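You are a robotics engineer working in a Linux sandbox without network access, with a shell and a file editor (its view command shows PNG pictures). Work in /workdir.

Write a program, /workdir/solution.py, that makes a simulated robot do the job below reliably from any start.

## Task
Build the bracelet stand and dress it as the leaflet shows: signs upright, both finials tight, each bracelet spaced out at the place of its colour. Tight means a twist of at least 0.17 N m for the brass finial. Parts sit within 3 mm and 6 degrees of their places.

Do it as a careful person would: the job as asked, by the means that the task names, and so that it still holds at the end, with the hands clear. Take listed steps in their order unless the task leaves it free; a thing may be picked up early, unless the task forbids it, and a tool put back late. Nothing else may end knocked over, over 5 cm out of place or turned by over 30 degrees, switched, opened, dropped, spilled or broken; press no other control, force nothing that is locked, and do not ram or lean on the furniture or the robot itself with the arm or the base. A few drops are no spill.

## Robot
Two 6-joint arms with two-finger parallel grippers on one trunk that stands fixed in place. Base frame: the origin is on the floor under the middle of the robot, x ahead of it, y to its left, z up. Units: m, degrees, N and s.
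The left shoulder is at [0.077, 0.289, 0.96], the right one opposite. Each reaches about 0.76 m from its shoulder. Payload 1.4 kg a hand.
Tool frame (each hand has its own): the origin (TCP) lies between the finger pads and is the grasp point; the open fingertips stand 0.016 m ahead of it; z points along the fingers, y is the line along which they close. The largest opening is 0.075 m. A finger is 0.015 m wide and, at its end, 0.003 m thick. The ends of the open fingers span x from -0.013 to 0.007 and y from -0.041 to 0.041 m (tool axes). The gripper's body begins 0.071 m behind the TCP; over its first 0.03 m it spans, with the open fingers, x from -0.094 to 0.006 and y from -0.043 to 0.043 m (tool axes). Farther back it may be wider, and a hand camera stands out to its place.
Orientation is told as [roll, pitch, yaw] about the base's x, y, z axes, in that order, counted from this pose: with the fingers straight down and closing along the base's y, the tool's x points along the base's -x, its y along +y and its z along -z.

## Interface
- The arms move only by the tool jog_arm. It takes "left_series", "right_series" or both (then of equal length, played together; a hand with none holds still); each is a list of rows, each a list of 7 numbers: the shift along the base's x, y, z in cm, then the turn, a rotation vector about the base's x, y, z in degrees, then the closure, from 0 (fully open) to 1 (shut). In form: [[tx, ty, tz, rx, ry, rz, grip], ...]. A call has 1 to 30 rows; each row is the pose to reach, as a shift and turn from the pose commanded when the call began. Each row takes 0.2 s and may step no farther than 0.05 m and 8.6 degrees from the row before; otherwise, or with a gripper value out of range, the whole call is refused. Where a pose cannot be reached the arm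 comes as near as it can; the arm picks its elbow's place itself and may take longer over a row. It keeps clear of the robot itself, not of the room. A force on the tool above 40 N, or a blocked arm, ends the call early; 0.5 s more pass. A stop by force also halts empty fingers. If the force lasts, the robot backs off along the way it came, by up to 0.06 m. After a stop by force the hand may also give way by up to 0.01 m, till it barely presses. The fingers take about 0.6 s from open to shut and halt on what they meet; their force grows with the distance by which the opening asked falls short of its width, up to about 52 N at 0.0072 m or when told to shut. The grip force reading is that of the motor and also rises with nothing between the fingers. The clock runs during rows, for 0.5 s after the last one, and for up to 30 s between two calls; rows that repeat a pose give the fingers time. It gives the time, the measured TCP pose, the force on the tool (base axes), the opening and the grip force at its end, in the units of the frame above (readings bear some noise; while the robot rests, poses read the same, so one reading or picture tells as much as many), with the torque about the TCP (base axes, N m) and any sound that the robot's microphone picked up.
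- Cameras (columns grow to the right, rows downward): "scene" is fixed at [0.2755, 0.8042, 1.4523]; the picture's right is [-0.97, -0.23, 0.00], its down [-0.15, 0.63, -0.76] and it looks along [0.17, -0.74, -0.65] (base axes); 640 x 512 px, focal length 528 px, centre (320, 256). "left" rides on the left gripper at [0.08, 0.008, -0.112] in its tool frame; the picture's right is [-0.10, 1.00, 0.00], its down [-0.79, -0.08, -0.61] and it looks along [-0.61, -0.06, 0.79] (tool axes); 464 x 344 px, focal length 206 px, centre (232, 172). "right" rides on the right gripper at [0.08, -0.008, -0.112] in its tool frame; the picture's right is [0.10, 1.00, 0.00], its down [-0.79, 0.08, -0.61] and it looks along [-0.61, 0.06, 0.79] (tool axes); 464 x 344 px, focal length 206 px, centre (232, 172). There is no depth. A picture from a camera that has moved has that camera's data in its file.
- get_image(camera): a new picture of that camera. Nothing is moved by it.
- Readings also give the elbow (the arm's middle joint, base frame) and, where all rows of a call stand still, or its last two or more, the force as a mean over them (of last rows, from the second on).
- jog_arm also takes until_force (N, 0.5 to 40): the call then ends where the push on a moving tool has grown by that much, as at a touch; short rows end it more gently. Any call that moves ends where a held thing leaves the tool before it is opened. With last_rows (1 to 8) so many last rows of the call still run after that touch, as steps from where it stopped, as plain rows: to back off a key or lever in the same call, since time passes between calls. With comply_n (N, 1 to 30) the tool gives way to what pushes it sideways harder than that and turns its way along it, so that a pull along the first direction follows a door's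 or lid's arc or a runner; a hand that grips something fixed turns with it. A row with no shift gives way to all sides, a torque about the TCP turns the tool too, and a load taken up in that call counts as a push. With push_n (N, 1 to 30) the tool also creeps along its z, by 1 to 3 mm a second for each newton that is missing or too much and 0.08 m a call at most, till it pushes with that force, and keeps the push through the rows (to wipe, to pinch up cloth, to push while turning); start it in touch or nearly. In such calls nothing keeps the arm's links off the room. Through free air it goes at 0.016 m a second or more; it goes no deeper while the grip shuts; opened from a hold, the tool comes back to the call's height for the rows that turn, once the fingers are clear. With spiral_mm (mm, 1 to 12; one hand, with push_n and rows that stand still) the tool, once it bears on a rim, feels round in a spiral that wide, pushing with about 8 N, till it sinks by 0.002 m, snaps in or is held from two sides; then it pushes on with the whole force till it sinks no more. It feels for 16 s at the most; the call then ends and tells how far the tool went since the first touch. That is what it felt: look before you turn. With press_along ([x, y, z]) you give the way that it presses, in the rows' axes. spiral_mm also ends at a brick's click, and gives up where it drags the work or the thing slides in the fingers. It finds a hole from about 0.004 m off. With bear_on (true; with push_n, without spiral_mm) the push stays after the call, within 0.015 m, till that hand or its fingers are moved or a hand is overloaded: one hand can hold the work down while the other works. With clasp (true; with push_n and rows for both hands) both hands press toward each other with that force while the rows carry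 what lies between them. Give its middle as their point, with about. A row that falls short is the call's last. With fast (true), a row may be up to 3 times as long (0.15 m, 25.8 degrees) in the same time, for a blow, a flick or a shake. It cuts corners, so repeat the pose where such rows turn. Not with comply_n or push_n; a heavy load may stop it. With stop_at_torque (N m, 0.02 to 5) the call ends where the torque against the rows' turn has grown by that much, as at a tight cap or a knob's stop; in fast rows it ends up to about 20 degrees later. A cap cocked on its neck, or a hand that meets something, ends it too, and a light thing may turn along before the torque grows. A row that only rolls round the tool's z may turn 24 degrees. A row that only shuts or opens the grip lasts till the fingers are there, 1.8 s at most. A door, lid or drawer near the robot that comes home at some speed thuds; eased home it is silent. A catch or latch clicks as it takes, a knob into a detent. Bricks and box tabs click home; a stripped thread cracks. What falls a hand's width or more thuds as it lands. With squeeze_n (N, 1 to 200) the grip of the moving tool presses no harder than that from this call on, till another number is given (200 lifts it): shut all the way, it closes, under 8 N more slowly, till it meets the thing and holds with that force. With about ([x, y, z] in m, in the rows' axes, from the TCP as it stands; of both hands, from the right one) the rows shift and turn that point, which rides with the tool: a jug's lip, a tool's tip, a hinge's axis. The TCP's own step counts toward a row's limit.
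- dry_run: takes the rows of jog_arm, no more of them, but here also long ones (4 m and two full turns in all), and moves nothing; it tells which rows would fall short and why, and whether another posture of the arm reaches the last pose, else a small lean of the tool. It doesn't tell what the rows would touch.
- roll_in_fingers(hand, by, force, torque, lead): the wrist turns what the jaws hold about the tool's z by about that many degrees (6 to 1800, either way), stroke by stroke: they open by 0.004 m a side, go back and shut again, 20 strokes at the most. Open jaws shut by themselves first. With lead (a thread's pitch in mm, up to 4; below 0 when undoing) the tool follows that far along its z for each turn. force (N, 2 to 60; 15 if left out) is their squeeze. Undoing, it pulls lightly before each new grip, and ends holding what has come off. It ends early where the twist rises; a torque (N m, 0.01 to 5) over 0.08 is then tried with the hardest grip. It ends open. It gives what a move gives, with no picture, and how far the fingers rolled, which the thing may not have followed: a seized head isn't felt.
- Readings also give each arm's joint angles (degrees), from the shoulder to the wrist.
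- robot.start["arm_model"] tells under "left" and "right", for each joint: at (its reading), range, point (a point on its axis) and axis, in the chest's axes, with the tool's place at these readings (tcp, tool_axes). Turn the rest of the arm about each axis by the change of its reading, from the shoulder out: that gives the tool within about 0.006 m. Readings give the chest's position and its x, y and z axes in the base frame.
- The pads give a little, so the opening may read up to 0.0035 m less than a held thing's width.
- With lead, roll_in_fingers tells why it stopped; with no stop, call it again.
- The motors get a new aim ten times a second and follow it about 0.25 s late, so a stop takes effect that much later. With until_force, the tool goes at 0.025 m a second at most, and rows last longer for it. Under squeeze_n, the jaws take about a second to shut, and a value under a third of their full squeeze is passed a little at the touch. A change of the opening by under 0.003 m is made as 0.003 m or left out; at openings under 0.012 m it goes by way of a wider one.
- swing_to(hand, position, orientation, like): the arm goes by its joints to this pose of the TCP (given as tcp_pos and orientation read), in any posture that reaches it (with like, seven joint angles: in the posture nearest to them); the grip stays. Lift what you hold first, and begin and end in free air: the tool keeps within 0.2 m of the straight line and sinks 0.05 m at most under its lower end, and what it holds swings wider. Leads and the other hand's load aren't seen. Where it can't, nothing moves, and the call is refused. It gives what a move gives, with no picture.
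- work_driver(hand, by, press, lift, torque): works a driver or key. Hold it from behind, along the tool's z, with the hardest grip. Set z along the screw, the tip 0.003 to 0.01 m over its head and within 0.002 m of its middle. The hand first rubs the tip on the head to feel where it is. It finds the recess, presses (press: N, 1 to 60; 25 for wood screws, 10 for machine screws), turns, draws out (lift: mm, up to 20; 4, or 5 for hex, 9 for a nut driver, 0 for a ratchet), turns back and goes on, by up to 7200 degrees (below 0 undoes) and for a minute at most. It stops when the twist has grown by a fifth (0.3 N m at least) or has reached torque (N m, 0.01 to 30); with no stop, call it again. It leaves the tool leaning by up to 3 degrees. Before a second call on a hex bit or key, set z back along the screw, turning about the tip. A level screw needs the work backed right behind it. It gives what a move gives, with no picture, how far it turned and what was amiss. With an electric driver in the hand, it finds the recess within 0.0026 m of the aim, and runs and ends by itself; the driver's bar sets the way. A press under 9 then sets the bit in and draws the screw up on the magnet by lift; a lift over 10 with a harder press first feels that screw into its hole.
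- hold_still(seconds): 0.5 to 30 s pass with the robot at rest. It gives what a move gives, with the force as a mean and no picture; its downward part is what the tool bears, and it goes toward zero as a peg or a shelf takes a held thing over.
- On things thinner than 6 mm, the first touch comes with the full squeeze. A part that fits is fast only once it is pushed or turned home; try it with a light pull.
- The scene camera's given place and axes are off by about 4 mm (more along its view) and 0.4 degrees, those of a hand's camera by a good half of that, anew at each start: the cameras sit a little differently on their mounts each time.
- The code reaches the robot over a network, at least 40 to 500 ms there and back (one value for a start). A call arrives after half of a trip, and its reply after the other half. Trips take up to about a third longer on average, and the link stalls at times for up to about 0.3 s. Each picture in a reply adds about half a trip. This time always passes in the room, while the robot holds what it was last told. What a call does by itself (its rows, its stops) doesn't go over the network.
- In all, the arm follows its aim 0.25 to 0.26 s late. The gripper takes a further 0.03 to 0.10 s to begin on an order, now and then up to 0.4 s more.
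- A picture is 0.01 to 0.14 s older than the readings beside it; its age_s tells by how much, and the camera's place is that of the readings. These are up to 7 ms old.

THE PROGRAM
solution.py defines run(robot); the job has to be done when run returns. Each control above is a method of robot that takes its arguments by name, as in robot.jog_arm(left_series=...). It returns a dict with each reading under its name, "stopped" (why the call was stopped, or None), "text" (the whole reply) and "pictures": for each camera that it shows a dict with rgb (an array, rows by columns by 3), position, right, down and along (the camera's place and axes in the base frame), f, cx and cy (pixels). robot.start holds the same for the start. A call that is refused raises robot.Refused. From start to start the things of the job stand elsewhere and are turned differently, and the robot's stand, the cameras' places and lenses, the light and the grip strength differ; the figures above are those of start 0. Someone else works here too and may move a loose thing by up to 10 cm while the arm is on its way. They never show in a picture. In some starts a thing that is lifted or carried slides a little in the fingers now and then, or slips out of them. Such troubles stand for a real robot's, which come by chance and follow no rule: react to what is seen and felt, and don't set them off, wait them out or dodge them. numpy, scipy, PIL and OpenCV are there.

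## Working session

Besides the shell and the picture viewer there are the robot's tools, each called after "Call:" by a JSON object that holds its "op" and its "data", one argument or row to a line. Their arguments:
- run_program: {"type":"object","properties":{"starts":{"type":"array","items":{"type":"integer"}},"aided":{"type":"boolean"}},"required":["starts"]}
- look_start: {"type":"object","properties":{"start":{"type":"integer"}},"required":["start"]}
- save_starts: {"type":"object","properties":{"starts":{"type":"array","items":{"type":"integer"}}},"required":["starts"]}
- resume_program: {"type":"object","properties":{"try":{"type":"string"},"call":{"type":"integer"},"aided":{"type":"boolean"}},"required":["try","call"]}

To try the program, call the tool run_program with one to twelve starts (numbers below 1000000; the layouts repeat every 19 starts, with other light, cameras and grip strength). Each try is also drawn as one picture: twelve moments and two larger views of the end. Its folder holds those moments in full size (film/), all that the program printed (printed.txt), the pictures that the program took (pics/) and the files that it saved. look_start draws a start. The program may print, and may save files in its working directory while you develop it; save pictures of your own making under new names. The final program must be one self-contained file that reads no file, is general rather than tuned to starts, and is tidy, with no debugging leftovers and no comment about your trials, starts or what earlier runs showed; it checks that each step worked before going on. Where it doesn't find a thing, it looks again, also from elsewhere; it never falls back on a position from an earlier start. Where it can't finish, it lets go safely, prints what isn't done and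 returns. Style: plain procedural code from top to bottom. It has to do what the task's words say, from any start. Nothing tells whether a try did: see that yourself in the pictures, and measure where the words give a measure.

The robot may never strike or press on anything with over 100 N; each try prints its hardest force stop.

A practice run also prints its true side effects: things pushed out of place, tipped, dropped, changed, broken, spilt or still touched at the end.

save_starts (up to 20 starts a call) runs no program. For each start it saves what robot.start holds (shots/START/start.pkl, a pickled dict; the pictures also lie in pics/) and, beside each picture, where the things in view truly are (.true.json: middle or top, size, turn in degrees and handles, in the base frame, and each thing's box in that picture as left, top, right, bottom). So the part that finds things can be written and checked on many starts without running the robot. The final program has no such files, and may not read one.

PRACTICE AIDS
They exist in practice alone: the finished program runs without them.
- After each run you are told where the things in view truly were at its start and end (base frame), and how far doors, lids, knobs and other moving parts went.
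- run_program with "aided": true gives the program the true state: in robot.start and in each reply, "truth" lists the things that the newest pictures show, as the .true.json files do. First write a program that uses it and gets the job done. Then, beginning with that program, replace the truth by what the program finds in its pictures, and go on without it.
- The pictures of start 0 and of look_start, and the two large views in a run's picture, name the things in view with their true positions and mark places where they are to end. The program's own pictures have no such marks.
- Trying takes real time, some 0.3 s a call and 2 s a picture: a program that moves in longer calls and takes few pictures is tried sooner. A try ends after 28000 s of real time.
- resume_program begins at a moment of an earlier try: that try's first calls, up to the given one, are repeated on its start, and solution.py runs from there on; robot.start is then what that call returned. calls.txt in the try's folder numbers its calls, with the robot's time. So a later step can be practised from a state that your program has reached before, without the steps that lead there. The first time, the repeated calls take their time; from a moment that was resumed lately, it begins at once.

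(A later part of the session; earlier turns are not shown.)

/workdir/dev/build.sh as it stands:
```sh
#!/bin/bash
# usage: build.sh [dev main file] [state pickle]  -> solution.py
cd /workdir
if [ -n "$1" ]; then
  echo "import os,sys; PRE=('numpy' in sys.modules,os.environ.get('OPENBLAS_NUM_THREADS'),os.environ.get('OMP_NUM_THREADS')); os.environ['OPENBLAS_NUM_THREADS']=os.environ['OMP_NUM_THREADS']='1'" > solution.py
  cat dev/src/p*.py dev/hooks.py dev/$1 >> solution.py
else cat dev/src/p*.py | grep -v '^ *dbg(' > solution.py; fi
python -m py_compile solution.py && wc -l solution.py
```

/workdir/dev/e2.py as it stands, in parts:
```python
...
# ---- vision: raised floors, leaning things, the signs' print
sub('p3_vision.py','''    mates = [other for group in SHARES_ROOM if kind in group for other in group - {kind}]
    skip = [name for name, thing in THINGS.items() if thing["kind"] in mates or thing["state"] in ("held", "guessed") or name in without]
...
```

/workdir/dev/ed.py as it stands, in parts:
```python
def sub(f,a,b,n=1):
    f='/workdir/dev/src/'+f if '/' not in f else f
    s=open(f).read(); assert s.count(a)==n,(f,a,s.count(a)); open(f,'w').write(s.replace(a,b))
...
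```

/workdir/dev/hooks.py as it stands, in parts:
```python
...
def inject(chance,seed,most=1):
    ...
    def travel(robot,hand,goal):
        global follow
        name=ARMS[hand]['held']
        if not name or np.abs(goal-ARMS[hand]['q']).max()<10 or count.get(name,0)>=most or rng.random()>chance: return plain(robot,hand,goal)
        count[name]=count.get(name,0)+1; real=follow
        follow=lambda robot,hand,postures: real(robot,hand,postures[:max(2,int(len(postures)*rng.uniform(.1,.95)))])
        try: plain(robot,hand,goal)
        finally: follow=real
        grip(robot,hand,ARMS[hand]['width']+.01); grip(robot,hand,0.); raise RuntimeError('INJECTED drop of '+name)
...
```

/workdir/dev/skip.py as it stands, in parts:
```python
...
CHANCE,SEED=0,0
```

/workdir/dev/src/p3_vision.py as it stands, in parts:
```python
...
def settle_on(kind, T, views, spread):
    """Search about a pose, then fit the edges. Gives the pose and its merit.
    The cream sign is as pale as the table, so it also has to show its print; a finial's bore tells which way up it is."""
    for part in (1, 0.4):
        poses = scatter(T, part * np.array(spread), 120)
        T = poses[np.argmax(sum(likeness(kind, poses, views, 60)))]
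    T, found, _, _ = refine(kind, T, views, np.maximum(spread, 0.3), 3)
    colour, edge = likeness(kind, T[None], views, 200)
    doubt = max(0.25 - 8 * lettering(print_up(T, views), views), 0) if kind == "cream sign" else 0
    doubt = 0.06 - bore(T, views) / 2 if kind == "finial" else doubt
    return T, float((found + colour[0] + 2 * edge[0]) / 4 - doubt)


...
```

```bash
cd /workdir/dev; export OMP_NUM_THREADS=1 OPENBLAS_NUM_THREADS=1; (python rp7.py 70:144 70:146 70:147 69:136 > /tmp/a.txt &  python rp7.py 70:148 70:149 70:150 70:151 > /tmp/b.txt; wait); cat /tmp/a.txt /tmp/b.txt
```

```text
70:144 40s leaf 0.56/0.00 tall 0.51/0.06 bar 0.58/0.00 red  0.62/0.18 brac 0.54/0.24 tray 0.51/0.00 coll 0.57/0.00 fini 0.70/-0.02 | [] []
70:146 41s leaf 0.47/0.00 tall 0.46/0.17 bar 0.55/0.08 red  0.53/0.18 brac 0.53/0.19 tray 0.65/0.00 coll 0.59/0.00 fini 0.67/-0.00 | [] []
70:147 39s leaf 0.58/0.00 tall 0.49/0.21 bar 0.67/0.00 red  0.52/0.33 brac 0.55/0.14 tray 0.64/0.00 coll 0.57/0.00 fini 0.69/0.00 | [] []
69:136 39s leaf 0.54/0.00 tall 0.42/0.16 bar 0.66/0.00 red  0.47/0.00 brac 0.58/0.19 tray 0.52/0.00 coll 0.57/0.00 fini 0.71/0.00 | ['cream sign 5mm'] []
70:148 39s leaf 0.54/0.00 tall 0.51/0.22 bar 0.65/0.00 red  0.58/0.27 brac 0.53/0.28 tray 0.65/0.00 coll 0.62/0.00 fini 0.72/0.00 | [] []
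70:149 42s leaf 0.56/0.00 tall 0.42/0.20 bar 0.66/0.00 red  0.56/0.22 brac 0.55/0.52 tray 0.55/0.00 brac 0.43/0.10 coll 0.54/0.00 fini 0.70/-0.02 | [] []
70:150 41s leaf 0.63/0.00 tall 0.57/0.13 bar 0.68/0.00 red  0.49/0.20 brac 0.59/0.41 tray 0.62/0.00 brac 0.47/0.07 coll 0.66/0.00 fini 0.75/0.00 | [] []
70:151 39s leaf 0.56/0.00 tall 0.38/0.22 bar 0.67/0.09 red  0.58/0.00 brac 0.58/0.51 tray 0.53/0.00 brac 0.52/0.14 coll 0.54/0.00 fini 0.72/0.00 | [] []
```

```bash
cd /workdir/dev; python - <<'EOF'
from ed import *
sub('p3_vision.py','doubt = 0.06 - bore','doubt = 0.1 - bore')
EOF
cat skip.py full.py skim.sh; cat src/p1_arm.py src/p6_move.py
```

```text
_run=run
def run(robot):
    global get_bearings
    robot=spy(robot)
    def get_bearings(robot):
        s=skip_look(robot)
        if CHANCE: inject(CHANCE,s+SEED)
    try: _run(robot)
    except Exception: print(traceback.format_exc(limit=-4)); print('END crash')
    print('END calls',len(LOG['calls']),'cpu',round(_time.process_time())); dump()
CHANCE,SEED=0,0
_run=run
def run(robot):
    robot=spy(robot)
    try: _run(robot)
    except Exception: print(traceback.format_exc(limit=-4)); print("END crash")
    print('END calls',len(LOG['calls']),'cpu',round(_time.process_time())); dump()
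#!/bin/bash
# skim.sh RUN: the unusual lines of each try
for d in /workdir/runs/$1_start*; do
echo "== ${d##*/} takes $(grep -c '^  take ' $d/dbg.txt) parks $(grep -c '^  park ' $d/dbg.txt) hovers $(grep -c '^@.* hover' $d/dbg.txt) hung $(grep -c '^  hung' $d/dbg.txt) $(tail -2 $d/dbg.txt | tr '\n' ' ' | cut -c1-60)"
grep -v "^@\|^END\|^The stand" $d/dbg.txt | grep "^[a-zA-Z]\|FOUND\|LOST\|stayed\|  push \|follow" | sed 's/; the commanded.*//; s/ axes x.*TRUE/ TRUE/; s/ axes x.*//; s/ \[[-0-9. ]*\]$//' | cut -c1-130 | head -${2:-14}
done
# ---------------------------------------------------------------- poses

def rot(turn):
    """Rotation matrix (or matrices) of a rotation vector in degrees."""
    return Rotation.from_rotvec(np.asarray(turn, float), degrees=True).as_matrix()


def turn_of(R):
    return Rotation.from_matrix(R[..., :3, :3]).as_rotvec(degrees=True)


def pose(R=np.eye(3), p=(0, 0, 0)):
    R, p = np.asarray(R, float), np.asarray(p, float)
    T = np.zeros(np.broadcast_shapes(R.shape[:-2], p.shape[:-1]) + (4, 4))
    T[..., :3, :3], T[..., :3, 3], T[..., 3, 3] = R, p, 1
    return T


def shift(x=0.0, y=0.0, z=0.0):
    return pose(p=(x, y, z))


def spin(x=0.0, y=0.0, z=0.0):
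    return pose(rot((x, y, z)))


def turns(axis, step):
    """Poses that go once round an axis in steps of that many degrees."""
    return pose(rot(np.arange(0, 360, step)[:, None] * np.eye(3)[axis]))


def nudge(step):
    """The pose of a shift (mm) and a turn (degrees) given as six numbers."""
    return pose(rot(step[..., 3:]), step[..., :3] / 1000)


def inv(T):
    R = np.swapaxes(T[..., :3, :3], -1, -2)
    return pose(R, -np.einsum("...ij,...j->...i", R, T[..., :3, 3]))


def put(T, points):
    """Points (n, 3) carried by a pose, or by each of many poses."""
    return np.asarray(points, float) @ np.swapaxes(T[..., :3, :3], -1, -2) + T[..., None, :3, 3]


def moved(T, step):
    return pose(T[..., :3, :3], T[..., :3, 3] + step)


def turned(T, turn, about):
    R = rot(turn)
    return pose(R @ T[:3, :3], about + R @ (T[:3, 3] - about))


def blend(A, B, parts):
    """Poses at the given fractions of the straight way from A to B."""
    parts = np.asarray(parts, float)[:, None]
    return pose(rot(parts * turn_of(B @ inv(A))) @ A[:3, :3], A[:3, 3] + parts * (B[:3, 3] - A[:3, 3]))


def gap(A, B):
    """Distance and angle between two poses."""
    return (np.linalg.norm(A[..., :3, 3] - B[..., :3, 3], axis=-1),
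            np.linalg.norm(turn_of(A @ inv(B)), axis=-1))


def yaw_of(T):
    return np.degrees(np.arctan2(T[1, 0], T[0, 0]))


def unit(v):
    return v / np.maximum(np.linalg.norm(v, axis=-1, keepdims=True), 1e-12)


def downward(heading=0.0, tilt=0.0, lean=0.0):
    """Tool with the fingers down, tilted toward its heading and leant about its own x."""
    return spin(z=heading) @ spin(y=180 - tilt) @ spin(x=lean)


# ---------------------------------------------------------------- kinematics

SIDE = {"left": 1.0, "right": -1.0}
OTHER = {"left": "right", "right": "left"}
JOINT_RANGE = np.array([[-148, 173], [-88, 118], [2, 175], [-88, 88], [2, 178], [-118, 118]], float)
# The elbow keeps this far from the end of its range, since a straight arm can't be aimed.
LEAST_BEND = np.array([0, 0, 24, 0, 0, 0])
UPPER_ARM, FOREARM, FOREARM_BEND, WRIST = 0.264, 0.2522, 13.76, 0.074
HAND = np.array([0.044, 0.0, 0.1663])
FULL_OPEN = 0.075
CAMERA_MOUNT = {"left": pose(rot([-28.46, -31.36, 91.73]), [0.0795, 0.0079, -0.1127]),
                "right": pose(rot([-30.57, -27.70, 81.06]), [0.0795, -0.0081, -0.1118])}


def shoulder(hand):
    return np.array([0.06, 0.3 * SIDE[hand], 0.96])


def about_axis(axis, angle):
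    c, s = np.cos(np.radians(angle)), np.sin(np.radians(angle))
    i, j = (axis + 1) % 3, (axis + 2) % 3
    R = np.zeros(np.shape(angle) + (3, 3))
    R[..., axis, axis], R[..., i, i], R[..., j, j], R[..., i, j], R[..., j, i] = 1, c, c, -s, s
    return R


def chain(hand, q):
    """Elbow, wrist pitch joint, wrist frame and tool pose for joint angles (..., 6)."""
    s, q = SIDE[hand], np.moveaxis(np.asarray(q, float), -1, 0)
    R = about_axis(2, -s * q[0])
    elbow = shoulder(hand) + 0.02 * R[..., 0] + UPPER_ARM * (R @ about_axis(1, q[1]))[..., 2]
    knuckle = elbow + FOREARM * (R @ about_axis(1, q[1] + q[2] - FOREARM_BEND))[..., 2]
    R = R @ about_axis(1, q[1] + q[2] + q[3])
    wrist = pose(R, knuckle + WRIST * R[..., 2])
    R = R @ about_axis(0, -s * (q[4] - 90)) @ about_axis(2, -s * q[5])
    return elbow, knuckle, wrist, pose(R, wrist[..., :3, 3] + R @ HAND)


def forward(hand, q):
    return chain(hand, q)[3]


def inverse(hand, T):
    """Joint angles (elbow up) for tool poses; NaN where the arm is too short."""
    s = SIDE[hand]
    w = np.moveaxis(T[..., :3, 3] - T[..., :3, :3] @ HAND - shoulder(hand), -1, 0)
    heading = np.degrees(np.arctan2(w[1], w[0]))
    A = about_axis(2, -heading) @ T[..., :3, :3]
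    pitch = np.arctan2(A[..., 0, 2], A[..., 2, 2]) % (2 * np.pi)
    sway = np.degrees(np.arcsin(np.clip(-A[..., 1, 2], -1, 1)))
    roll = np.degrees(np.arctan2(A[..., 1, 0], A[..., 1, 1]))
    r, z = np.hypot(w[0], w[1]) - 0.02 - WRIST * np.sin(pitch), w[2] - WRIST * np.cos(pitch)
    c = (r * r + z * z - UPPER_ARM ** 2 - FOREARM ** 2) / (2 * UPPER_ARM * FOREARM)
    bend = np.where(np.abs(c) <= 1, np.arccos(np.clip(c, -1, 1)), np.nan)
    lean = np.degrees(np.arctan2(r, z) - np.arctan2(FOREARM * np.sin(bend), UPPER_ARM + FOREARM * np.cos(bend)))
    elbow = np.degrees(bend) + FOREARM_BEND
    return np.stack([-s * heading, lean, elbow, np.degrees(pitch) - lean - elbow, 90 - s * sway, -s * roll], -1)


def jacobian(hand, q):
    """Tool shift (m) and turn (rad) for each radian of each joint."""
    T = forward(hand, np.vstack([q, q + 0.01 * np.eye(6)]))
    return np.vstack([(T[1:, :3, 3] - T[0, :3, 3]).T, np.radians(turn_of(T[1:] @ inv(T[0]))).T]) / np.radians(0.01)


def weight_torque(hand, q):
    """Torque (N m) with which each joint holds the arm up."""
    steps = np.asarray(q)[..., None, :] + np.vstack([np.zeros(6), 0.01 * np.eye(6)])
    elbow, knuckle, wrist, tool = chain(hand, steps)
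    body = put(tool, [[-0.044, 0, -0.11]])[..., 0, 2]
    height = 1.22 * elbow[..., 2] + 0.72 * knuckle[..., 2] + 0.64 * wrist[..., 2, 3] + 0.6 * body
    return 9.81 * (height[..., 1:] - height[..., :1]) / np.radians(0.01)


# ---------------------------------------------------------------- moving the arms

STIFFNESS = np.array([80, 80, 80, 10, 10, 10.0])
TOOL_FLIP = np.diag([-1.0, 1, -1])


def mishaps(robot):
    """The errors after which a step is tried again; a LookupError ends the job."""
    return RuntimeError, ValueError, robot.Refused


def note(reply):
    """Keep both arms' readings, and the way in which each joint last moved."""
    for hand, arm in ARMS.items():
        R = Rotation.from_euler("xyz", reply[hand + "_orientation"], degrees=True).as_matrix() @ TOOL_FLIP
        q = inverse(hand, pose(R, reply[hand + "_tcp_pos"]))
        step = q - arm.get("q", q)
        arm["way"] = np.where(np.abs(step) > 0.15, np.sign(step), arm.get("way", 0.0))
        arm["q"], arm["width"], arm["twist"] = q, reply[hand + "_width"], reply[hand + "_torque"][2]


def tool_of(hand):
    return true_tool(hand, ARMS[hand]["q"], ARMS[hand]["way"])


def swing(robot, hand, q):
    """Send the arm to a posture near by, which also makes its aim known again."""
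    T, now = forward(hand, q), ARMS[hand]["q"]
    angles = Rotation.from_matrix(T[:3, :3] @ TOOL_FLIP).as_euler("xyz", degrees=True)
    note(robot.swing_to(hand=hand, position=T[:3, 3].tolist(), orientation=angles.tolist(), like=np.insert(now, 2, 0).tolist()))
    ARMS[hand]["aim"] = np.array(q)


def play(robot, hand, aims, **options):
    """Give the motors these aims one after another, with rows in between where a step is too long."""
    arm, rows = ARMS[hand], []
    aims = np.clip(aims, JOINT_RANGE[:, 0] + 0.3 + LEAST_BEND, JOINT_RANGE[:, 1] - 0.3)
    for a, b in zip(np.vstack([arm["aim"], aims]), aims):
        length, angle = gap(forward(hand, a), forward(hand, b))
        rows += list(np.linspace(a, b, int(max(length / 0.04, angle / 7, np.abs(b - a).max() / 8)) + 2)[1:])
    for part in np.array_split(rows, (len(rows) + 29) // 30):
        start, tools = forward(hand, arm["aim"]), forward(hand, part)
        series = np.c_[100 * (tools[:, :3, 3] - start[:3, 3]), turn_of(tools @ inv(start)), np.full(len(part), arm["grip"])]
        reply = robot.jog_arm(**{hand + "_series": series.tolist()}, **options)
        note(reply)
        arm["aim"] = part[-1]
        if trouble := reply["stopped"] or [reply[key] for key in reply if "out of reach" in key]:
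            swing(robot, hand, arm["q"])
            raise RuntimeError(f"the {hand} arm was stopped: {trouble}")
    return reply


def lead(hand, q, way):
    """How far beyond a posture the aim has to lie for joints that move this way to get there against friction."""
    torque = weight_torque(hand, q)
    band = [0.55, 0.38, 0.46, 0.78, 0.84, 0.8] + np.abs(torque) * [0, 0.13, 0.11, 0.29, 0.6, 0]
    return way * band + [0, -0.2, 0.18, 0, 0, 0] + torque * [0, 0.003, 0.08, 0, 0.9, 0]


def bearing(hand, q, wrench, point):
    """How far beyond a posture the aim has to lie for the arm to bear with this force and torque on a point in the room."""
    force, lever = wrench[:3], point - true_tool(hand, q)[:3, 3]
    return np.degrees(jacobian(hand, q).T @ np.r_[force, wrench[3:] + np.cross(lever, force)] / STIFFNESS)


def follow(robot, hand, postures, extra=0.0):
    """Lead the joints through these postures, one a row, and let them rest at the last."""
    path, way, ways = np.vstack([ARMS[hand]["q"], postures]), np.zeros(6), []
    for k in range(1, len(path)):
        ahead = path[min(k + 1, len(path) - 1)] - path[k - 1]
        way = np.where(np.abs(ahead) > 0.06, np.sign(ahead), way)
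        ways.append(way)
    aims = path[1:] + lead(hand, path[1:], np.array(ways)) + extra
    return play(robot, hand, np.vstack([aims, aims[-1], aims[-1], aims[-1] - lead(hand, path[-1], way) + lead(hand, path[-1], 0)]))


def relax(robot, hand):
    """Stop pressing."""
    q = ARMS[hand]["q"]
    play(robot, hand, np.linspace(ARMS[hand]["aim"], q + lead(hand, q, 0), 4)[1:])


def eased(length, angle, pace):
    """Fractions of a way, one a row, that start and end gently."""
    t = np.linspace(0, 1, int(max(length / pace, angle / (180 * pace))) + 4)[1:]
    return 6 * t ** 2 - 8 * t ** 3 + 3 * t ** 4


def glide(robot, hand, goal, pace=0.012):
    """Move the tool in a straight line to a pose."""
    start = tool_of(hand)
    way = np.sign(joints_for(hand, goal) - ARMS[hand]["q"])
    postures = joints_for(hand, blend(start, goal, eased(*gap(start, goal), pace)), way)
    if not np.isfinite(postures).all():
        raise RuntimeError(f"out of the {hand} arm's reach")
    follow(robot, hand, postures)


def travel(robot, hand, goal):
    """Move the arm to a posture by a free way; the narrower the way, the slower."""
    start = ARMS[hand]["q"]
    if np.abs(start + lead(hand, start, 0) - ARMS[hand]["aim"]).max() > 3:
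        swing(robot, hand, start)
    for wanted in (0.025, 0.012, 0.005):
        if corners := route(hand, start, goal, wanted):
            break
    else:
        raise RuntimeError(f"no free way for the {hand} arm")
    legs = [a + eased(np.abs(b - a).max() / 180, 0, 0.007 + 0.6 * wanted)[:, None] * (b - a) for a, b in zip([start] + corners, corners)]
    follow(robot, hand, np.vstack(legs))
    if gap(tool_of(hand), true_tool(hand, goal))[0] > 0.025:
        relax(robot, hand)
        raise RuntimeError(f"the {hand} arm is held up on its way")


def grip(robot, hand, opening, squeeze=200):
    """Set the fingers to an opening; at 0 they close on what is between them."""
    ARMS[hand]["grip"] = float(np.clip(1 - opening / FULL_OPEN, 0, 1))
    play(robot, hand, [ARMS[hand]["aim"]] * 3, squeeze_n=squeeze)


def snap(robot, hand):
    """Take a picture with a hand's camera."""
    arm = ARMS[hand]
    picture = develop(robot.get_image(camera=hand)["pictures"][hand], hand, arm["mount"], arm["width"], arm["way"])
    if "cast" in arm:
        balance(picture, eye_of(picture), arm["cast"])
    return picture
```

```bash
cd /workdir/dev; python - <<'EOF'
s=open('hooks.py').read()
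s=s.replace("or rng.random()>chance: return","or rng.random()>(.7 if 'finial' in name else chance): return")
open('hooks.py','w').write(s)
s=open('skip.py').read().replace('CHANCE,SEED=0,0','CHANCE,SEED=0.03,700')
open('skip.py','w').write(s)
EOF
./build.sh && cp ../solution.py /tmp/final1.py && python unused.py /tmp/final1.py; ./build.sh skip.py
```

```text
2824 solution.py
max line 140 0
2978 solution.py
```

Call:
{"op": "run_program", "data": {
  "starts": [1,4,6,9,13,15,17]
}}

```text
start 1: the program ran to its end; ended at 2375 s after 882 calls; force stops 0; side effects: none; picture: runs/071_start1/film.png
truly, at the start (base frame, m): weighted stand base middle [0.469, -0.025, 0.754], turned 80.0 degrees; short oak post middle [0.505, 0.2, 0.809], turned -90.0 degrees; square brass collar middle [0.582, 0.15, 0.744], turned 129.0 degrees; velvet bar middle [0.401, 0.306, 0.763], turned -90.0 degrees; tall oak post middle [0.505, 0.26, 0.852], turned -90.0 degrees; square brass collar middle [0.563, 0.307, 0.744], turned 179.0 degrees; velvet bar middle [0.39, -0.308, 0.763], turned -90.0 degrees; sign plate middle [0.51, -0.245, 0.773], turned -90.0 degrees; sign plate middle [0.55, -0.245, 0.773], turned -90.0 degrees; sign plate middle [0.47, -0.245, 0.773], turned -90.0 degrees; wide laced bracelet middle [0.276, -0.363, 0.778], turned -103.0 degrees; wide laced bracelet middle [0.251, 0.143, 0.75], turned 166.0 degrees; wide laced bracelet middle [0.297, 0.334, 0.778], turned -87.0 degrees; wide laced bracelet middle [0.285, -0.052, 0.75], turned -156.0 degrees; wide laced bracelet middle [0.299, 0.286, 0.778], turned -87.0 degrees; wide laced bracelet middle [0.264, 0.472, 0.75], turned 96.0 degrees
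truly, at the end (base frame, m): weighted stand base middle [0.367, 0.0, 0.754], turned -88.0 degrees; square brass collar middle [0.337, -0.001, 0.772], turned 91.0 degrees; velvet bar middle [0.337, -0.001, 0.84], turned 92.0 degrees; tall oak post middle [0.433, 0.003, 0.852], turned -88.0 degrees; square brass collar middle [0.433, 0.003, 0.772], turned 92.0 degrees; velvet bar middle [0.433, 0.003, 0.925], turned 92.0 degrees; sign plate middle [0.281, -0.004, 0.773], turned -88.0 degrees; sign plate middle [0.283, -0.068, 0.773], turned -87.0 degrees; wide laced bracelet middle [0.333, 0.087, 0.833], turned 92.0 degrees; wide laced bracelet middle [0.334, 0.044, 0.833], turned 93.0 degrees; wide laced bracelet middle [0.338, -0.045, 0.833], turned 92.0 degrees; wide laced bracelet middle [0.339, -0.09, 0.833], turned -88.0 degrees; wide laced bracelet middle [0.429, 0.093, 0.918], turned -88.0 degrees; wide laced bracelet middle [0.431, 0.048, 0.918], turned 92.0 degrees; wide laced bracelet middle [0.433, -0.042, 0.918], turned -89.0 degrees; wide laced bracelet middle [0.435, -0.088, 0.918], turned 92.0 degrees
The stand is built and dressed.
END calls 882 cpu 98

start 4: the program ran to its end; ended at 2376 s after 942 calls; force stops 0; side effects: none; picture: runs/071_start4/film.png
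truly, at the start (base frame, m): weighted stand base middle [0.47, 0.049, 0.754], turned -180.0 degrees; short oak post middle [0.505, 0.25, 0.809], turned -90.0 degrees; square brass collar middle [0.689, 0.288, 0.744], turned 63.0 degrees; velvet bar middle [0.42, 0.368, 0.763], turned -107.0 degrees; tall oak post middle [0.505, 0.31, 0.852], turned -90.0 degrees; square brass collar middle [0.602, 0.448, 0.744], turned 89.0 degrees; velvet bar middle [0.361, -0.432, 0.763], turned -165.0 degrees; sign plate middle [0.51, -0.195, 0.773], turned -90.0 degrees; sign plate middle [0.55, -0.195, 0.773], turned -90.0 degrees; sign plate middle [0.47, -0.195, 0.773], turned -90.0 degrees; wide laced bracelet middle [0.364, -0.248, 0.75], turned 36.0 degrees; wide laced bracelet middle [0.291, 0.091, 0.75], turned -140.0 degrees; wide laced bracelet middle [0.262, 0.41, 0.778], turned -95.0 degrees; wide laced bracelet middle [0.253, -0.088, 0.75], turned -84.0 degrees; wide laced bracelet middle [0.258, 0.362, 0.778], turned -95.0 degrees; wide laced bracelet middle [0.266, 0.458, 0.778], turned -95.0 degrees
truly, at the end (base frame, m): weighted stand base middle [0.379, 0.047, 0.754], turned -91.0 degrees; square brass collar middle [0.445, 0.047, 0.772], turned -1.0 degrees; velvet bar middle [0.445, 0.047, 0.925], turned -90.0 degrees; tall oak post middle [0.445, 0.047, 0.852], turned -90.0 degrees; square brass collar middle [0.349, 0.048, 0.772], turned -2.0 degrees; velvet bar middle [0.349, 0.048, 0.84], turned -91.0 degrees; sign plate middle [0.293, 0.112, 0.773], turned -91.0 degrees; sign plate middle [0.293, 0.048, 0.773], turned -91.0 degrees; sign plate middle [0.292, -0.016, 0.773], turned -91.0 degrees; wide laced bracelet middle [0.35, 0.138, 0.833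], turned 89.0 degrees; wide laced bracelet middle [0.351, 0.092, 0.833], turned 90.0 degrees; wide laced bracelet middle [0.347, 0.002, 0.833], turned 91.0 degrees; wide laced bracelet middle [0.347, -0.044, 0.833], turned -91.0 degrees; wide laced bracelet middle [0.446, 0.135, 0.918], turned 90.0 degrees; wide laced bracelet middle [0.444, 0.092, 0.918], turned 90.0 degrees; wide laced bracelet middle [0.446, 0.002, 0.918], turned -91.0 degrees
The stand is built and dressed.
END calls 942 cpu 112

start 6: the program ran to its end; ended at 2394 s after 941 calls; force stops 0; side effects: none; picture: runs/071_start6/film.png
truly, at the start (base frame, m): weighted stand base middle [0.547, 0.094, 0.754], turned 177.0 degrees; short oak post middle [0.555, 0.3, 0.809], turned -90.0 degrees; square brass collar middle [0.493, 0.637, 0.744], turned -112.0 degrees; velvet bar middle [0.471, 0.376, 0.763], turned 94.0 degrees; tall oak post middle [0.555, 0.36, 0.852], turned -90.0 degrees; square brass collar middle [0.651, 0.461, 0.744], turned 35.0 degrees; velvet bar middle [0.445, -0.198, 0.763], turned -93.0 degrees; sign plate middle [0.56, -0.145, 0.773], turned -90.0 degrees; sign plate middle [0.6, -0.145, 0.773], turned -90.0 degrees; sign plate middle [0.52, -0.145, 0.773], turned -90.0 degrees; wide laced bracelet middle [0.358, -0.207, 0.778], turned -85.0 degrees; wide laced bracelet middle [0.341, 0.193, 0.778], turned -92.0 degrees; wide laced bracelet middle [0.345, 0.289, 0.778], turned -92.0 degrees; wide laced bracelet middle [0.329, 0.04, 0.75], turned -153.0 degrees; wide laced bracelet middle [0.343, 0.241, 0.778], turned -92.0 degrees; wide laced bracelet middle [0.36, 0.464, 0.75], turned -140.0 degrees
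truly, at the end (base frame, m): weighted stand base middle [0.363, 0.037, 0.754], turned -90.0 degrees; short oak post middle [0.333, 0.037, 0.809], turned -180.0 degrees; square brass collar middle [0.43, 0.037, 0.772], turned 179.0 degrees; velvet bar middle [0.334, 0.037, 0.84], turned -91.0 degrees; tall oak post middle [0.43, 0.037, 0.852], turned -90.0 degrees; square brass collar middle [0.334, 0.037, 0.772], turned -91.0 degrees; velvet bar middle [0.43, 0.037, 0.925], turned -90.0 degrees; sign plate middle [0.278, 0.037, 0.773], turned -91.0 degrees; sign plate middle [0.277, -0.027, 0.773], turned -90.0 degrees; wide laced bracelet middle [0.334, 0.082, 0.833], turned -91.0 degrees; wide laced bracelet middle [0.333, -0.007, 0.833], turned -90.0 degrees; wide laced bracelet middle [0.333, -0.053, 0.833], turned -90.0 degrees; wide laced bracelet middle [0.431, 0.128, 0.918], turned 90.0 degrees; wide laced bracelet middle [0.43, 0.081, 0.918], turned 92.0 degrees; wide laced bracelet middle [0.429, -0.009, 0.918], turned -91.0 degrees; wide laced bracelet middle [0.431, -0.052, 0.918], turned -90.0 degrees
The stand is built and dressed.
END calls 941 cpu 98

start 9: the program ran to its end; ended at 2758 s after 1143 calls; force stops 0; side effects: none; picture: runs/071_start9/film.png
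truly, at the start (base frame, m): weighted stand base middle [0.321, 0.006, 0.754], turned -24.0 degrees; short oak post middle [0.455, 0.2, 0.809], turned -90.0 degrees; square brass collar middle [0.538, 0.313, 0.744], turned -162.0 degrees; velvet bar middle [0.371, 0.417, 0.763], turned -109.0 degrees; tall oak post middle [0.455, 0.26, 0.852], turned -90.0 degrees; square brass collar middle [0.345, 0.211, 0.744], turned 115.0 degrees; velvet bar middle [0.54, -0.187, 0.763], turned 91.0 degrees; sign plate middle [0.46, -0.245, 0.773], turned -90.0 degrees; sign plate middle [0.5, -0.245, 0.773], turned -90.0 degrees; sign plate middle [0.42, -0.245, 0.773], turned -90.0 degrees; wide laced bracelet middle [0.295, -0.277, 0.778], turned -89.0 degrees; wide laced bracelet middle [0.207, 0.22, 0.778], turned -94.0 degrees; wide laced bracelet middle [0.214, 0.316, 0.778], turned -94.0 degrees; wide laced bracelet middle [0.203, -0.281, 0.772], turned -21.0 degrees; wide laced bracelet middle [0.211, 0.268, 0.778], turned -94.0 degrees; wide laced bracelet middle [0.239, 0.474, 0.75], turned 7.0 degrees
truly, at the end (base frame, m): weighted stand base middle [0.361, 0.001, 0.754], turned -88.0 degrees; square brass collar middle [0.331, 0.0, 0.772], turned 92.0 degrees; velvet bar middle [0.331, 0.001, 0.84], turned 92.0 degrees; tall oak post middle [0.427, 0.003, 0.852], turned -88.0 degrees; square brass collar middle [0.427, 0.003, 0.772], turned -178.0 degrees; velvet bar middle [0.427, 0.004, 0.925], turned 93.0 degrees; sign plate middle [0.273, 0.063, 0.773], turned -88.0 degrees; sign plate middle [0.275, -0.002, 0.773], turned -89.0 degrees; wide laced bracelet middle [0.327, 0.09, 0.833], turned -88.0 degrees; wide laced bracelet middle [0.331, 0.046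, 0.833], turned -88.0 degrees; wide laced bracelet middle [0.332, -0.044, 0.833], turned 92.0 degrees; wide laced bracelet middle [0.334, -0.09, 0.833], turned 92.0 degrees; wide laced bracelet middle [0.422, 0.093, 0.918], turned 93.0 degrees; wide laced bracelet middle [0.426, 0.047, 0.918], turned 93.0 degrees; wide laced bracelet middle [0.428, -0.041, 0.918], turned -90.0 degrees; wide laced bracelet middle [0.431, -0.087, 0.918], turned -88.0 degrees
The stand is built and dressed.
END calls 1143 cpu 158

start 13: the program ran to its end; ended at 2497 s after 1052 calls; force stops 0; side effects: none; picture: runs/071_start13/film.png
truly, at the start (base frame, m): weighted stand base middle [0.398, 0.117, 0.754], turned 104.0 degrees; short oak post middle [0.555, 0.3, 0.809], turned -90.0 degrees; square brass collar middle [0.725, 0.489, 0.744], turned -170.0 degrees; velvet bar middle [0.643, 0.275, 0.763], turned -97.0 degrees; tall oak post middle [0.555, 0.36, 0.852], turned -90.0 degrees; square brass collar middle [0.482, 0.308, 0.744], turned 173.0 degrees; velvet bar middle [0.444, -0.348, 0.763], turned -73.0 degrees; sign plate middle [0.56, -0.145, 0.773], turned -90.0 degrees; sign plate middle [0.6, -0.145, 0.773], turned -90.0 degrees; sign plate middle [0.52, -0.145, 0.773], turned -90.0 degrees; wide laced bracelet middle [0.326, -0.207, 0.778], turned -92.0 degrees; wide laced bracelet middle [0.41, 0.319, 0.75], turned -15.0 degrees; wide laced bracelet middle [0.458, 0.42, 0.75], turned 91.0 degrees; wide laced bracelet middle [0.441, -0.107, 0.75], turned 97.0 degrees; wide laced bracelet middle [0.263, 0.407, 0.75], turned -179.0 degrees; wide laced bracelet middle [0.31, 0.581, 0.75], turned 10.0 degrees
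truly, at the end (base frame, m): weighted stand base middle [0.374, 0.039, 0.754], turned -91.0 degrees; velvet bar middle [0.44, 0.039, 0.925], turned -92.0 degrees; square brass collar middle [0.344, 0.04, 0.772], turned 89.0 degrees; velvet bar middle [0.344, 0.039, 0.84], turned 89.0 degrees; sign plate middle [0.289, 0.104, 0.773], turned -90.0 degrees; sign plate middle [0.289, 0.04, 0.773], turned -91.0 degrees; sign plate middle [0.287, -0.024, 0.773], turned -90.0 degrees; wide laced bracelet middle [0.344, 0.128, 0.833], turned -92.0 degrees; wide laced bracelet middle [0.343, 0.084, 0.833], turned 87.0 degrees; wide laced bracelet middle [0.343, -0.005, 0.833], turned -90.0 degrees; wide laced bracelet middle [0.341, -0.049, 0.833], turned -91.0 degrees; wide laced bracelet middle [0.444, 0.128, 0.918], turned 90.0 degrees; wide laced bracelet middle [0.443, 0.083, 0.918], turned 88.0 degrees; brass finial middle [0.344, 0.04, 0.873], turned 133.0 degrees; bangle tray middle [0.334, 0.401, 0.748], turned -90.0 degrees
The stand is built and dressed.
END calls 1052 cpu 103

start 15: the program ran to its end; ended at 2447 s after 923 calls; force stops 0; side effects: none; picture: runs/071_start15/film.png
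truly, at the start (base frame, m): weighted stand base middle [0.379, 0.055, 0.754], turned 83.0 degrees; short oak post middle [0.505, 0.25, 0.809], turned -90.0 degrees; square brass collar middle [0.595, 0.199, 0.744], turned 131.0 degrees; velvet bar middle [0.4, 0.379, 0.763], turned -83.0 degrees; tall oak post middle [0.505, 0.31, 0.852], turned -90.0 degrees; square brass collar middle [0.631, 0.423, 0.744], turned -110.0 degrees; velvet bar middle [0.413, -0.214, 0.763], turned -95.0 degrees; sign plate middle [0.51, -0.195, 0.773], turned -90.0 degrees; sign plate middle [0.55, -0.195, 0.773], turned -90.0 degrees; sign plate middle [0.47, -0.195, 0.773], turned -90.0 degrees; wide laced bracelet middle [0.285, -0.29, 0.778], turned -76.0 degrees; wide laced bracelet middle [0.209, 0.176, 0.75], turned -179.0 degrees; wide laced bracelet middle [0.285, 0.374, 0.778], turned -90.0 degrees; wide laced bracelet middle [0.322, -0.117, 0.75], turned 130.0 degrees; wide laced bracelet middle [0.285, 0.326, 0.778], turned -90.0 degrees; wide laced bracelet middle [0.286, 0.512, 0.75], turned 148.0 degrees
truly, at the end (base frame, m): weighted stand base middle [0.368, 0.044, 0.754], turned -89.0 degrees; square brass collar middle [0.338, 0.044, 0.772], turned 90.0 degrees; velvet bar middle [0.338, 0.044, 0.84], turned 90.0 degrees; tall oak post middle [0.434, 0.045, 0.852], turned -90.0 degrees; square brass collar middle [0.434, 0.046, 0.772], turned -180.0 degrees; velvet bar middle [0.433, 0.045, 0.925], turned -90.0 degrees; sign plate middle [0.28, 0.106, 0.773], turned -89.0 degrees; sign plate middle [0.281, 0.042, 0.773], turned -89.0 degrees; wide laced bracelet middle [0.335, 0.134, 0.833], turned 91.0 degrees; wide laced bracelet middle [0.336, 0.088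, 0.833], turned 92.0 degrees; wide laced bracelet middle [0.34, -0.001, 0.833], turned 90.0 degrees; wide laced bracelet middle [0.339, -0.048, 0.833], turned -89.0 degrees; wide laced bracelet middle [0.433, 0.135, 0.918], turned 91.0 degrees; wide laced bracelet middle [0.435, 0.09, 0.918], turned 90.0 degrees; wide laced bracelet middle [0.434, 0.001, 0.918], turned -90.0 degrees; wide laced bracelet middle [0.435, -0.045, 0.918], turned 91.0 degrees
The stand is built and dressed.
END calls 923 cpu 95

start 17: the program ran to its end; ended at 2470 s after 1037 calls; force stops 0; side effects: none; picture: runs/071_start17/film.png
truly, at the start (base frame, m): weighted stand base middle [0.477, 0.057, 0.754], turned -166.0 degrees; short oak post middle [0.605, 0.25, 0.809], turned -90.0 degrees; square brass collar middle [0.67, 0.04, 0.744], turned -85.0 degrees; velvet bar middle [0.484, 0.409, 0.763], turned 89.0 degrees; tall oak post middle [0.605, 0.31, 0.852], turned -90.0 degrees; square brass collar middle [0.552, 0.323, 0.744], turned -20.0 degrees; velvet bar middle [0.51, -0.279, 0.763], turned -84.0 degrees; sign plate middle [0.61, -0.195, 0.773], turned -90.0 degrees; sign plate middle [0.65, -0.195, 0.773], turned -90.0 degrees; sign plate middle [0.57, -0.195, 0.773], turned -90.0 degrees; wide laced bracelet middle [0.387, -0.266, 0.778], turned -81.0 degrees; wide laced bracelet middle [0.371, 0.234, 0.778], turned -100.0 degrees; wide laced bracelet middle [0.387, 0.329, 0.778], turned -100.0 degrees; wide laced bracelet middle [0.373, -0.171, 0.778], turned -81.0 degrees; wide laced bracelet middle [0.379, 0.282, 0.778], turned -100.0 degrees; wide laced bracelet middle [0.384, 0.48, 0.75], turned 22.0 degrees
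truly, at the end (base frame, m): weighted stand base middle [0.41, 0.002, 0.754], turned -90.0 degrees; square brass collar middle [0.476, 0.002, 0.772], turned 180.0 degrees; velvet bar middle [0.38, 0.002, 0.84], turned -90.0 degrees; tall oak post middle [0.476, 0.002, 0.852], turned -91.0 degrees; square brass collar middle [0.38, 0.002, 0.772], turned -91.0 degrees; velvet bar middle [0.476, 0.002, 0.925], turned 90.0 degrees; sign plate middle [0.324, 0.066, 0.773], turned -90.0 degrees; sign plate middle [0.324, 0.002, 0.773], turned -90.0 degrees; sign plate middle [0.324, -0.062, 0.773], turned -90.0 degrees; wide laced bracelet middle [0.381, 0.09, 0.833], turned -90.0 degrees; wide laced bracelet middle [0.38, 0.048, 0.833], turned -90.0 degrees; wide laced bracelet middle [0.38, -0.042, 0.833], turned 89.0 degrees; wide laced bracelet middle [0.378, -0.087, 0.833], turned -90.0 degrees; wide laced bracelet middle [0.476, 0.092, 0.918], turned 91.0 degrees; wide laced bracelet middle [0.476, 0.048, 0.918], turned 89.0 degrees; wide laced bracelet middle [0.477, -0.042, 0.918], turned -88.0 degrees
The stand is built and dressed.
END calls 1037 cpu 104
```

```bash
cd /workdir/dev; ./skim.sh 071 30
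```

```text
== 071_start1 takes 24 parks 4 hovers 22 hung 19 The stand is built and dressed. END calls 882 cpu 98 
finial: the right arm is held up on its way
  FOUND finial 1 upright
finial: the right arm is held up on its way
== 071_start13 takes 33 parks 6 hovers 21 hung 34 The stand is built and dressed. END calls 1052 cpu 103 
tall post: the left arm is held up on its way
  stayed bar 2 [-2.5 1.1 0.7 -0.1 0.0 1.7] 0.4139
finial: the right arm is held up on its way
finial: the left arm was stopped: stopped in row 12 (left hand): the held thing left the tool
  stayed yellow bracelet [-0.4 0.1 0.0 -0.0 0.0 -0.9] 0.3933
  stayed yellow bracelet [1.6 2.1 0.1 -0.0 -0.0 -0.4] 0.1755
  FOUND yellow bracelet upright
== 071_start15 takes 30 parks 1 hovers 20 hung 28 The stand is built and dressed. END calls 923 cpu 95 
cream sign: the right arm was stopped: ["row 6 (row 6: the arm would meet the robot's body; short by 0.005 m and 1.0 degrees)"]
finial: the right arm is held up on its way
== 071_start17 takes 26 parks 3 hovers 22 hung 27 The stand is built and dressed. END calls 1037 cpu 104 
  push collar 1 left [0.669 0.039] [-0.092 0.092 0.000]
  FOUND collar 1 upright
finial: the right arm is held up on its way
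  FOUND finial 1 upright
finial: the right arm is held up on its way
== 071_start4 takes 28 parks 3 hovers 21 hung 18 The stand is built and dressed. END calls 942 cpu 112 
bar: the left arm was stopped: stopped in row 7 (left hand): the held thing left the tool
  LOST bar 2
  FOUND bar 2 lying
  FOUND bar 2 upright
finial: the right arm is held up on its way
  stayed finial 2 [-0.0 -0.0 0.0 -0.0 0.0 0.0] -0.2432
  FOUND finial 2 upright
== 071_start6 takes 26 parks 5 hovers 22 hung 18 The stand is built and dressed. END calls 941 cpu 98 
base: the right arm is held up on its way
finial: the right arm is held up on its way
== 071_start9 takes 37 parks 6 hovers 23 hung 32 The stand is built and dressed. END calls 1143 cpu 158 
  FOUND collar 1 upright
  stayed bar 2 [2.4 -0.2 0.1 0.0 -0.0 -1.7] -0.03528
  FOUND bar 2 upright
finial: the right arm is held up on its way
  FOUND finial 1 upright
```

```bash
cd /workdir; grep -n -B14 -A14 "left the tool" runs/071_start13/dbg.txt | cut -c1-150; echo ======; grep -n -B6 -A8 "FOUND finial" runs/071_start4/dbg.txt runs/071_start9/dbg.txt | cut -c22-170
```

```text
333-     turn 3.444 [0.4 -0.2 5.0 -0.1 0.2 0.7] 0.1
334-     turn 3.875 [0.5 0.0 3.8 -0.2 0.2 0.4] 0.12
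335-     turn 4.306 [-0.3 -0.4 5.3 -0.3 0.3 0.7] 0.08
336-     turn 4.736 [0.7 0.1 3.5 0.1 0.4 0.6] 0.11
337-     turn 4.88 [0.8 0.0 4.0 -0.1 -0.2 0.8] 0.12
338-     turn 5.023 [0.7 -1.1 3.8 -0.1 0.2 0.5] 0.04
339-     turn 5.167 [0.4 -0.5 3.7 -0.3 0.3 0.7] 0.1
340-     turn 5.31 [0.5 -0.4 4.4 0.1 -0.1 0.6] 0.07
341-     turn 5.454 [0.7 -0.4 4.5 -0.2 0.1 0.8] 0.06
342-     turn 5.597 [0.7 -0.9 4.1 -0.3 0.3 0.7] 0.04
343-     turn 5.741 [0.5 0.2 4.2 -0.2 -0.0 0.6] 0.13
344-     turn 5.884 [0.2 -0.8 4.3 -0.1 0.2 0.8] 0.07
345-     turn 6.028 [-0.0 -0.5 4.2 -0.2 0.3 0.8] 0.09
346-     turn 6.171 [2.2 -0.2 4.1 -1.0 -0.5 2.4] 0.39
347:finial: the left arm was stopped: stopped in row 12 (left hand): the held thing left the tool; the commanded pose is now the measured one
348-@ 29 step finial call 560 shot 75 cpu 30
349-  tighten left [50.0 -1.7 -53.3 -105.0]
350-  base [-0.8 -0.7 0.6 -0.0 -0.1 0.4] 0.8367 46
351-  mate [-1.2 -0.7 0.7 -0.4 0.0 0.1] 0.522
352-     turn 6.458 [1.4 0.6 -0.7 -0.2 -0.2 1.3] 0.23
353-     turn 6.602 [0.4 1.1 -0.6 0.2 0.7 2.1] 0.3
354-  base [-0.4 -1.2 0.5 -0.0 0.1 -0.1] 0.7959 46
355-  mate [-2.0 -1.6 0.6 0.4 0.2 -0.9] 0.4898
356-  CHECK finial 2 [0.243 0.674 0.165] 75 0.5622 0.5622 0.5622
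357-@ 30 step yellow bracelet call 573 shot 77 cpu 31
358-  park yellow bracelet left 10 upright [0.499 0.575]
359-  take yellow bracelet ('left', 10) [0.458 0.423 0.750] tool z [0.147 -0.555 -0.819]
360-  seen [-1.1 -0.0 -0.1 -0.0 0.0 -0.0] 0.1569
361-@ 31 step yellow bracelet call 578 shot 78 cpu 34
======
xt-302-  take finial 2 ('right', 4) [0.462 -0.271 0.751] tool z [0.172 0.020 -0.985]
xt-303-  seen [-0.8 -1.0 -0.1 -0.0 0.0 -0.0] -0.1744
xt-304-@ 26 step finial call 452 shot 81 cpu 55
xt-305-  stayed finial 2 [-0.0 -0.0 0.0 -0.0 0.0 0.0] -0.2432
xt-306-     fits leaning 0.72 leaning 0.71 upright 0.71 leaning 0.70
xt-307-  candidate finial 2 0.6993 upright [0.425 -0.354 0.751] -> 0.7073 upright [0.425 -0.354 0.751]
xt:308:  FOUND finial 2 upright [0.425 -0.354 0.751] axes x [0.997 -0.075 0.000] z [-0.000 0.000 1.000]
xt-309-  take finial 2 ('right', 5) [0.425 -0.354 0.751] tool z [0.341 -0.026 -0.940]
xt-310-  seen [0.2 0.8 -0.0 0.0 -0.0 -0.0] 0.6703
xt-311-  seen [0.3 -0.2 0.1 0.0 -0.0 -0.0] 0.6448
xt-312-  at [-0.4 0.2 -0.3 0.0 -0.0 0.1]
xt-313-  width 0.0238 0.024
xt-314-  hold [0.0 0.0 0.0 0.0 0.0 0.0] 0.5723 0.5723 0.0238
xt-315-@ 27 hover finial call 483 shot 93 cpu 65
xt-316-  hold [0.3 -0.0 0.9 0.0 -0.0 0.0] 0.5282 0.2943 0.0238

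xt-265-  park finial 1 right 0 upright [0.428 -0.350]
xt-266-  hold [0.0 -0.0 0.0 0.0 0.0 0.0] 0.4457 0.4457 0.0239
xt-267-  down [0.8 -0.2 1.4 -0.1 -0.5 0.4]
xt-268-@ 26 step finial call 351 shot 77 cpu 44
xt-269-     fits upright 0.70 leaning 0.70 caught 0.69 upright 0.69
xt-270-  candidate finial 1 0.6992 caught [0.430 -0.351 0.752] -> 0.7044 upright [0.430 -0.350 0.751]
xt:271:  FOUND finial 1 upright [0.430 -0.350 0.751] axes x [0.943 0.333 0.000] z [-0.000 0.000 1.000]
xt-272-  take finial 2 ('right', 6) [0.328 -0.509 0.751] tool z [0.082 -0.493 -0.866]
xt-273-  seen [0.6 0.9 0.0 -0.0 0.0 -0.0] 0.6105
xt-274-  seen [0.1 1.0 -0.0 -0.0 0.0 -0.1] 0.6263
xt-275-  at [-1.5 1.7 -2.2 0.1 0.1 0.0]
xt-276-  width 0.0243 0.024
xt-277-  hold [-0.0 0.0 0.0 0.0 0.0 0.0] 0.3446 0.3446 0.0243
xt-278-@ 27 hover finial call 374 shot 86 cpu 50
xt-279-  hold [0.0 0.0 0.0 0.0 0.0 0.0] 0.4498 0.4498 0.0243
```

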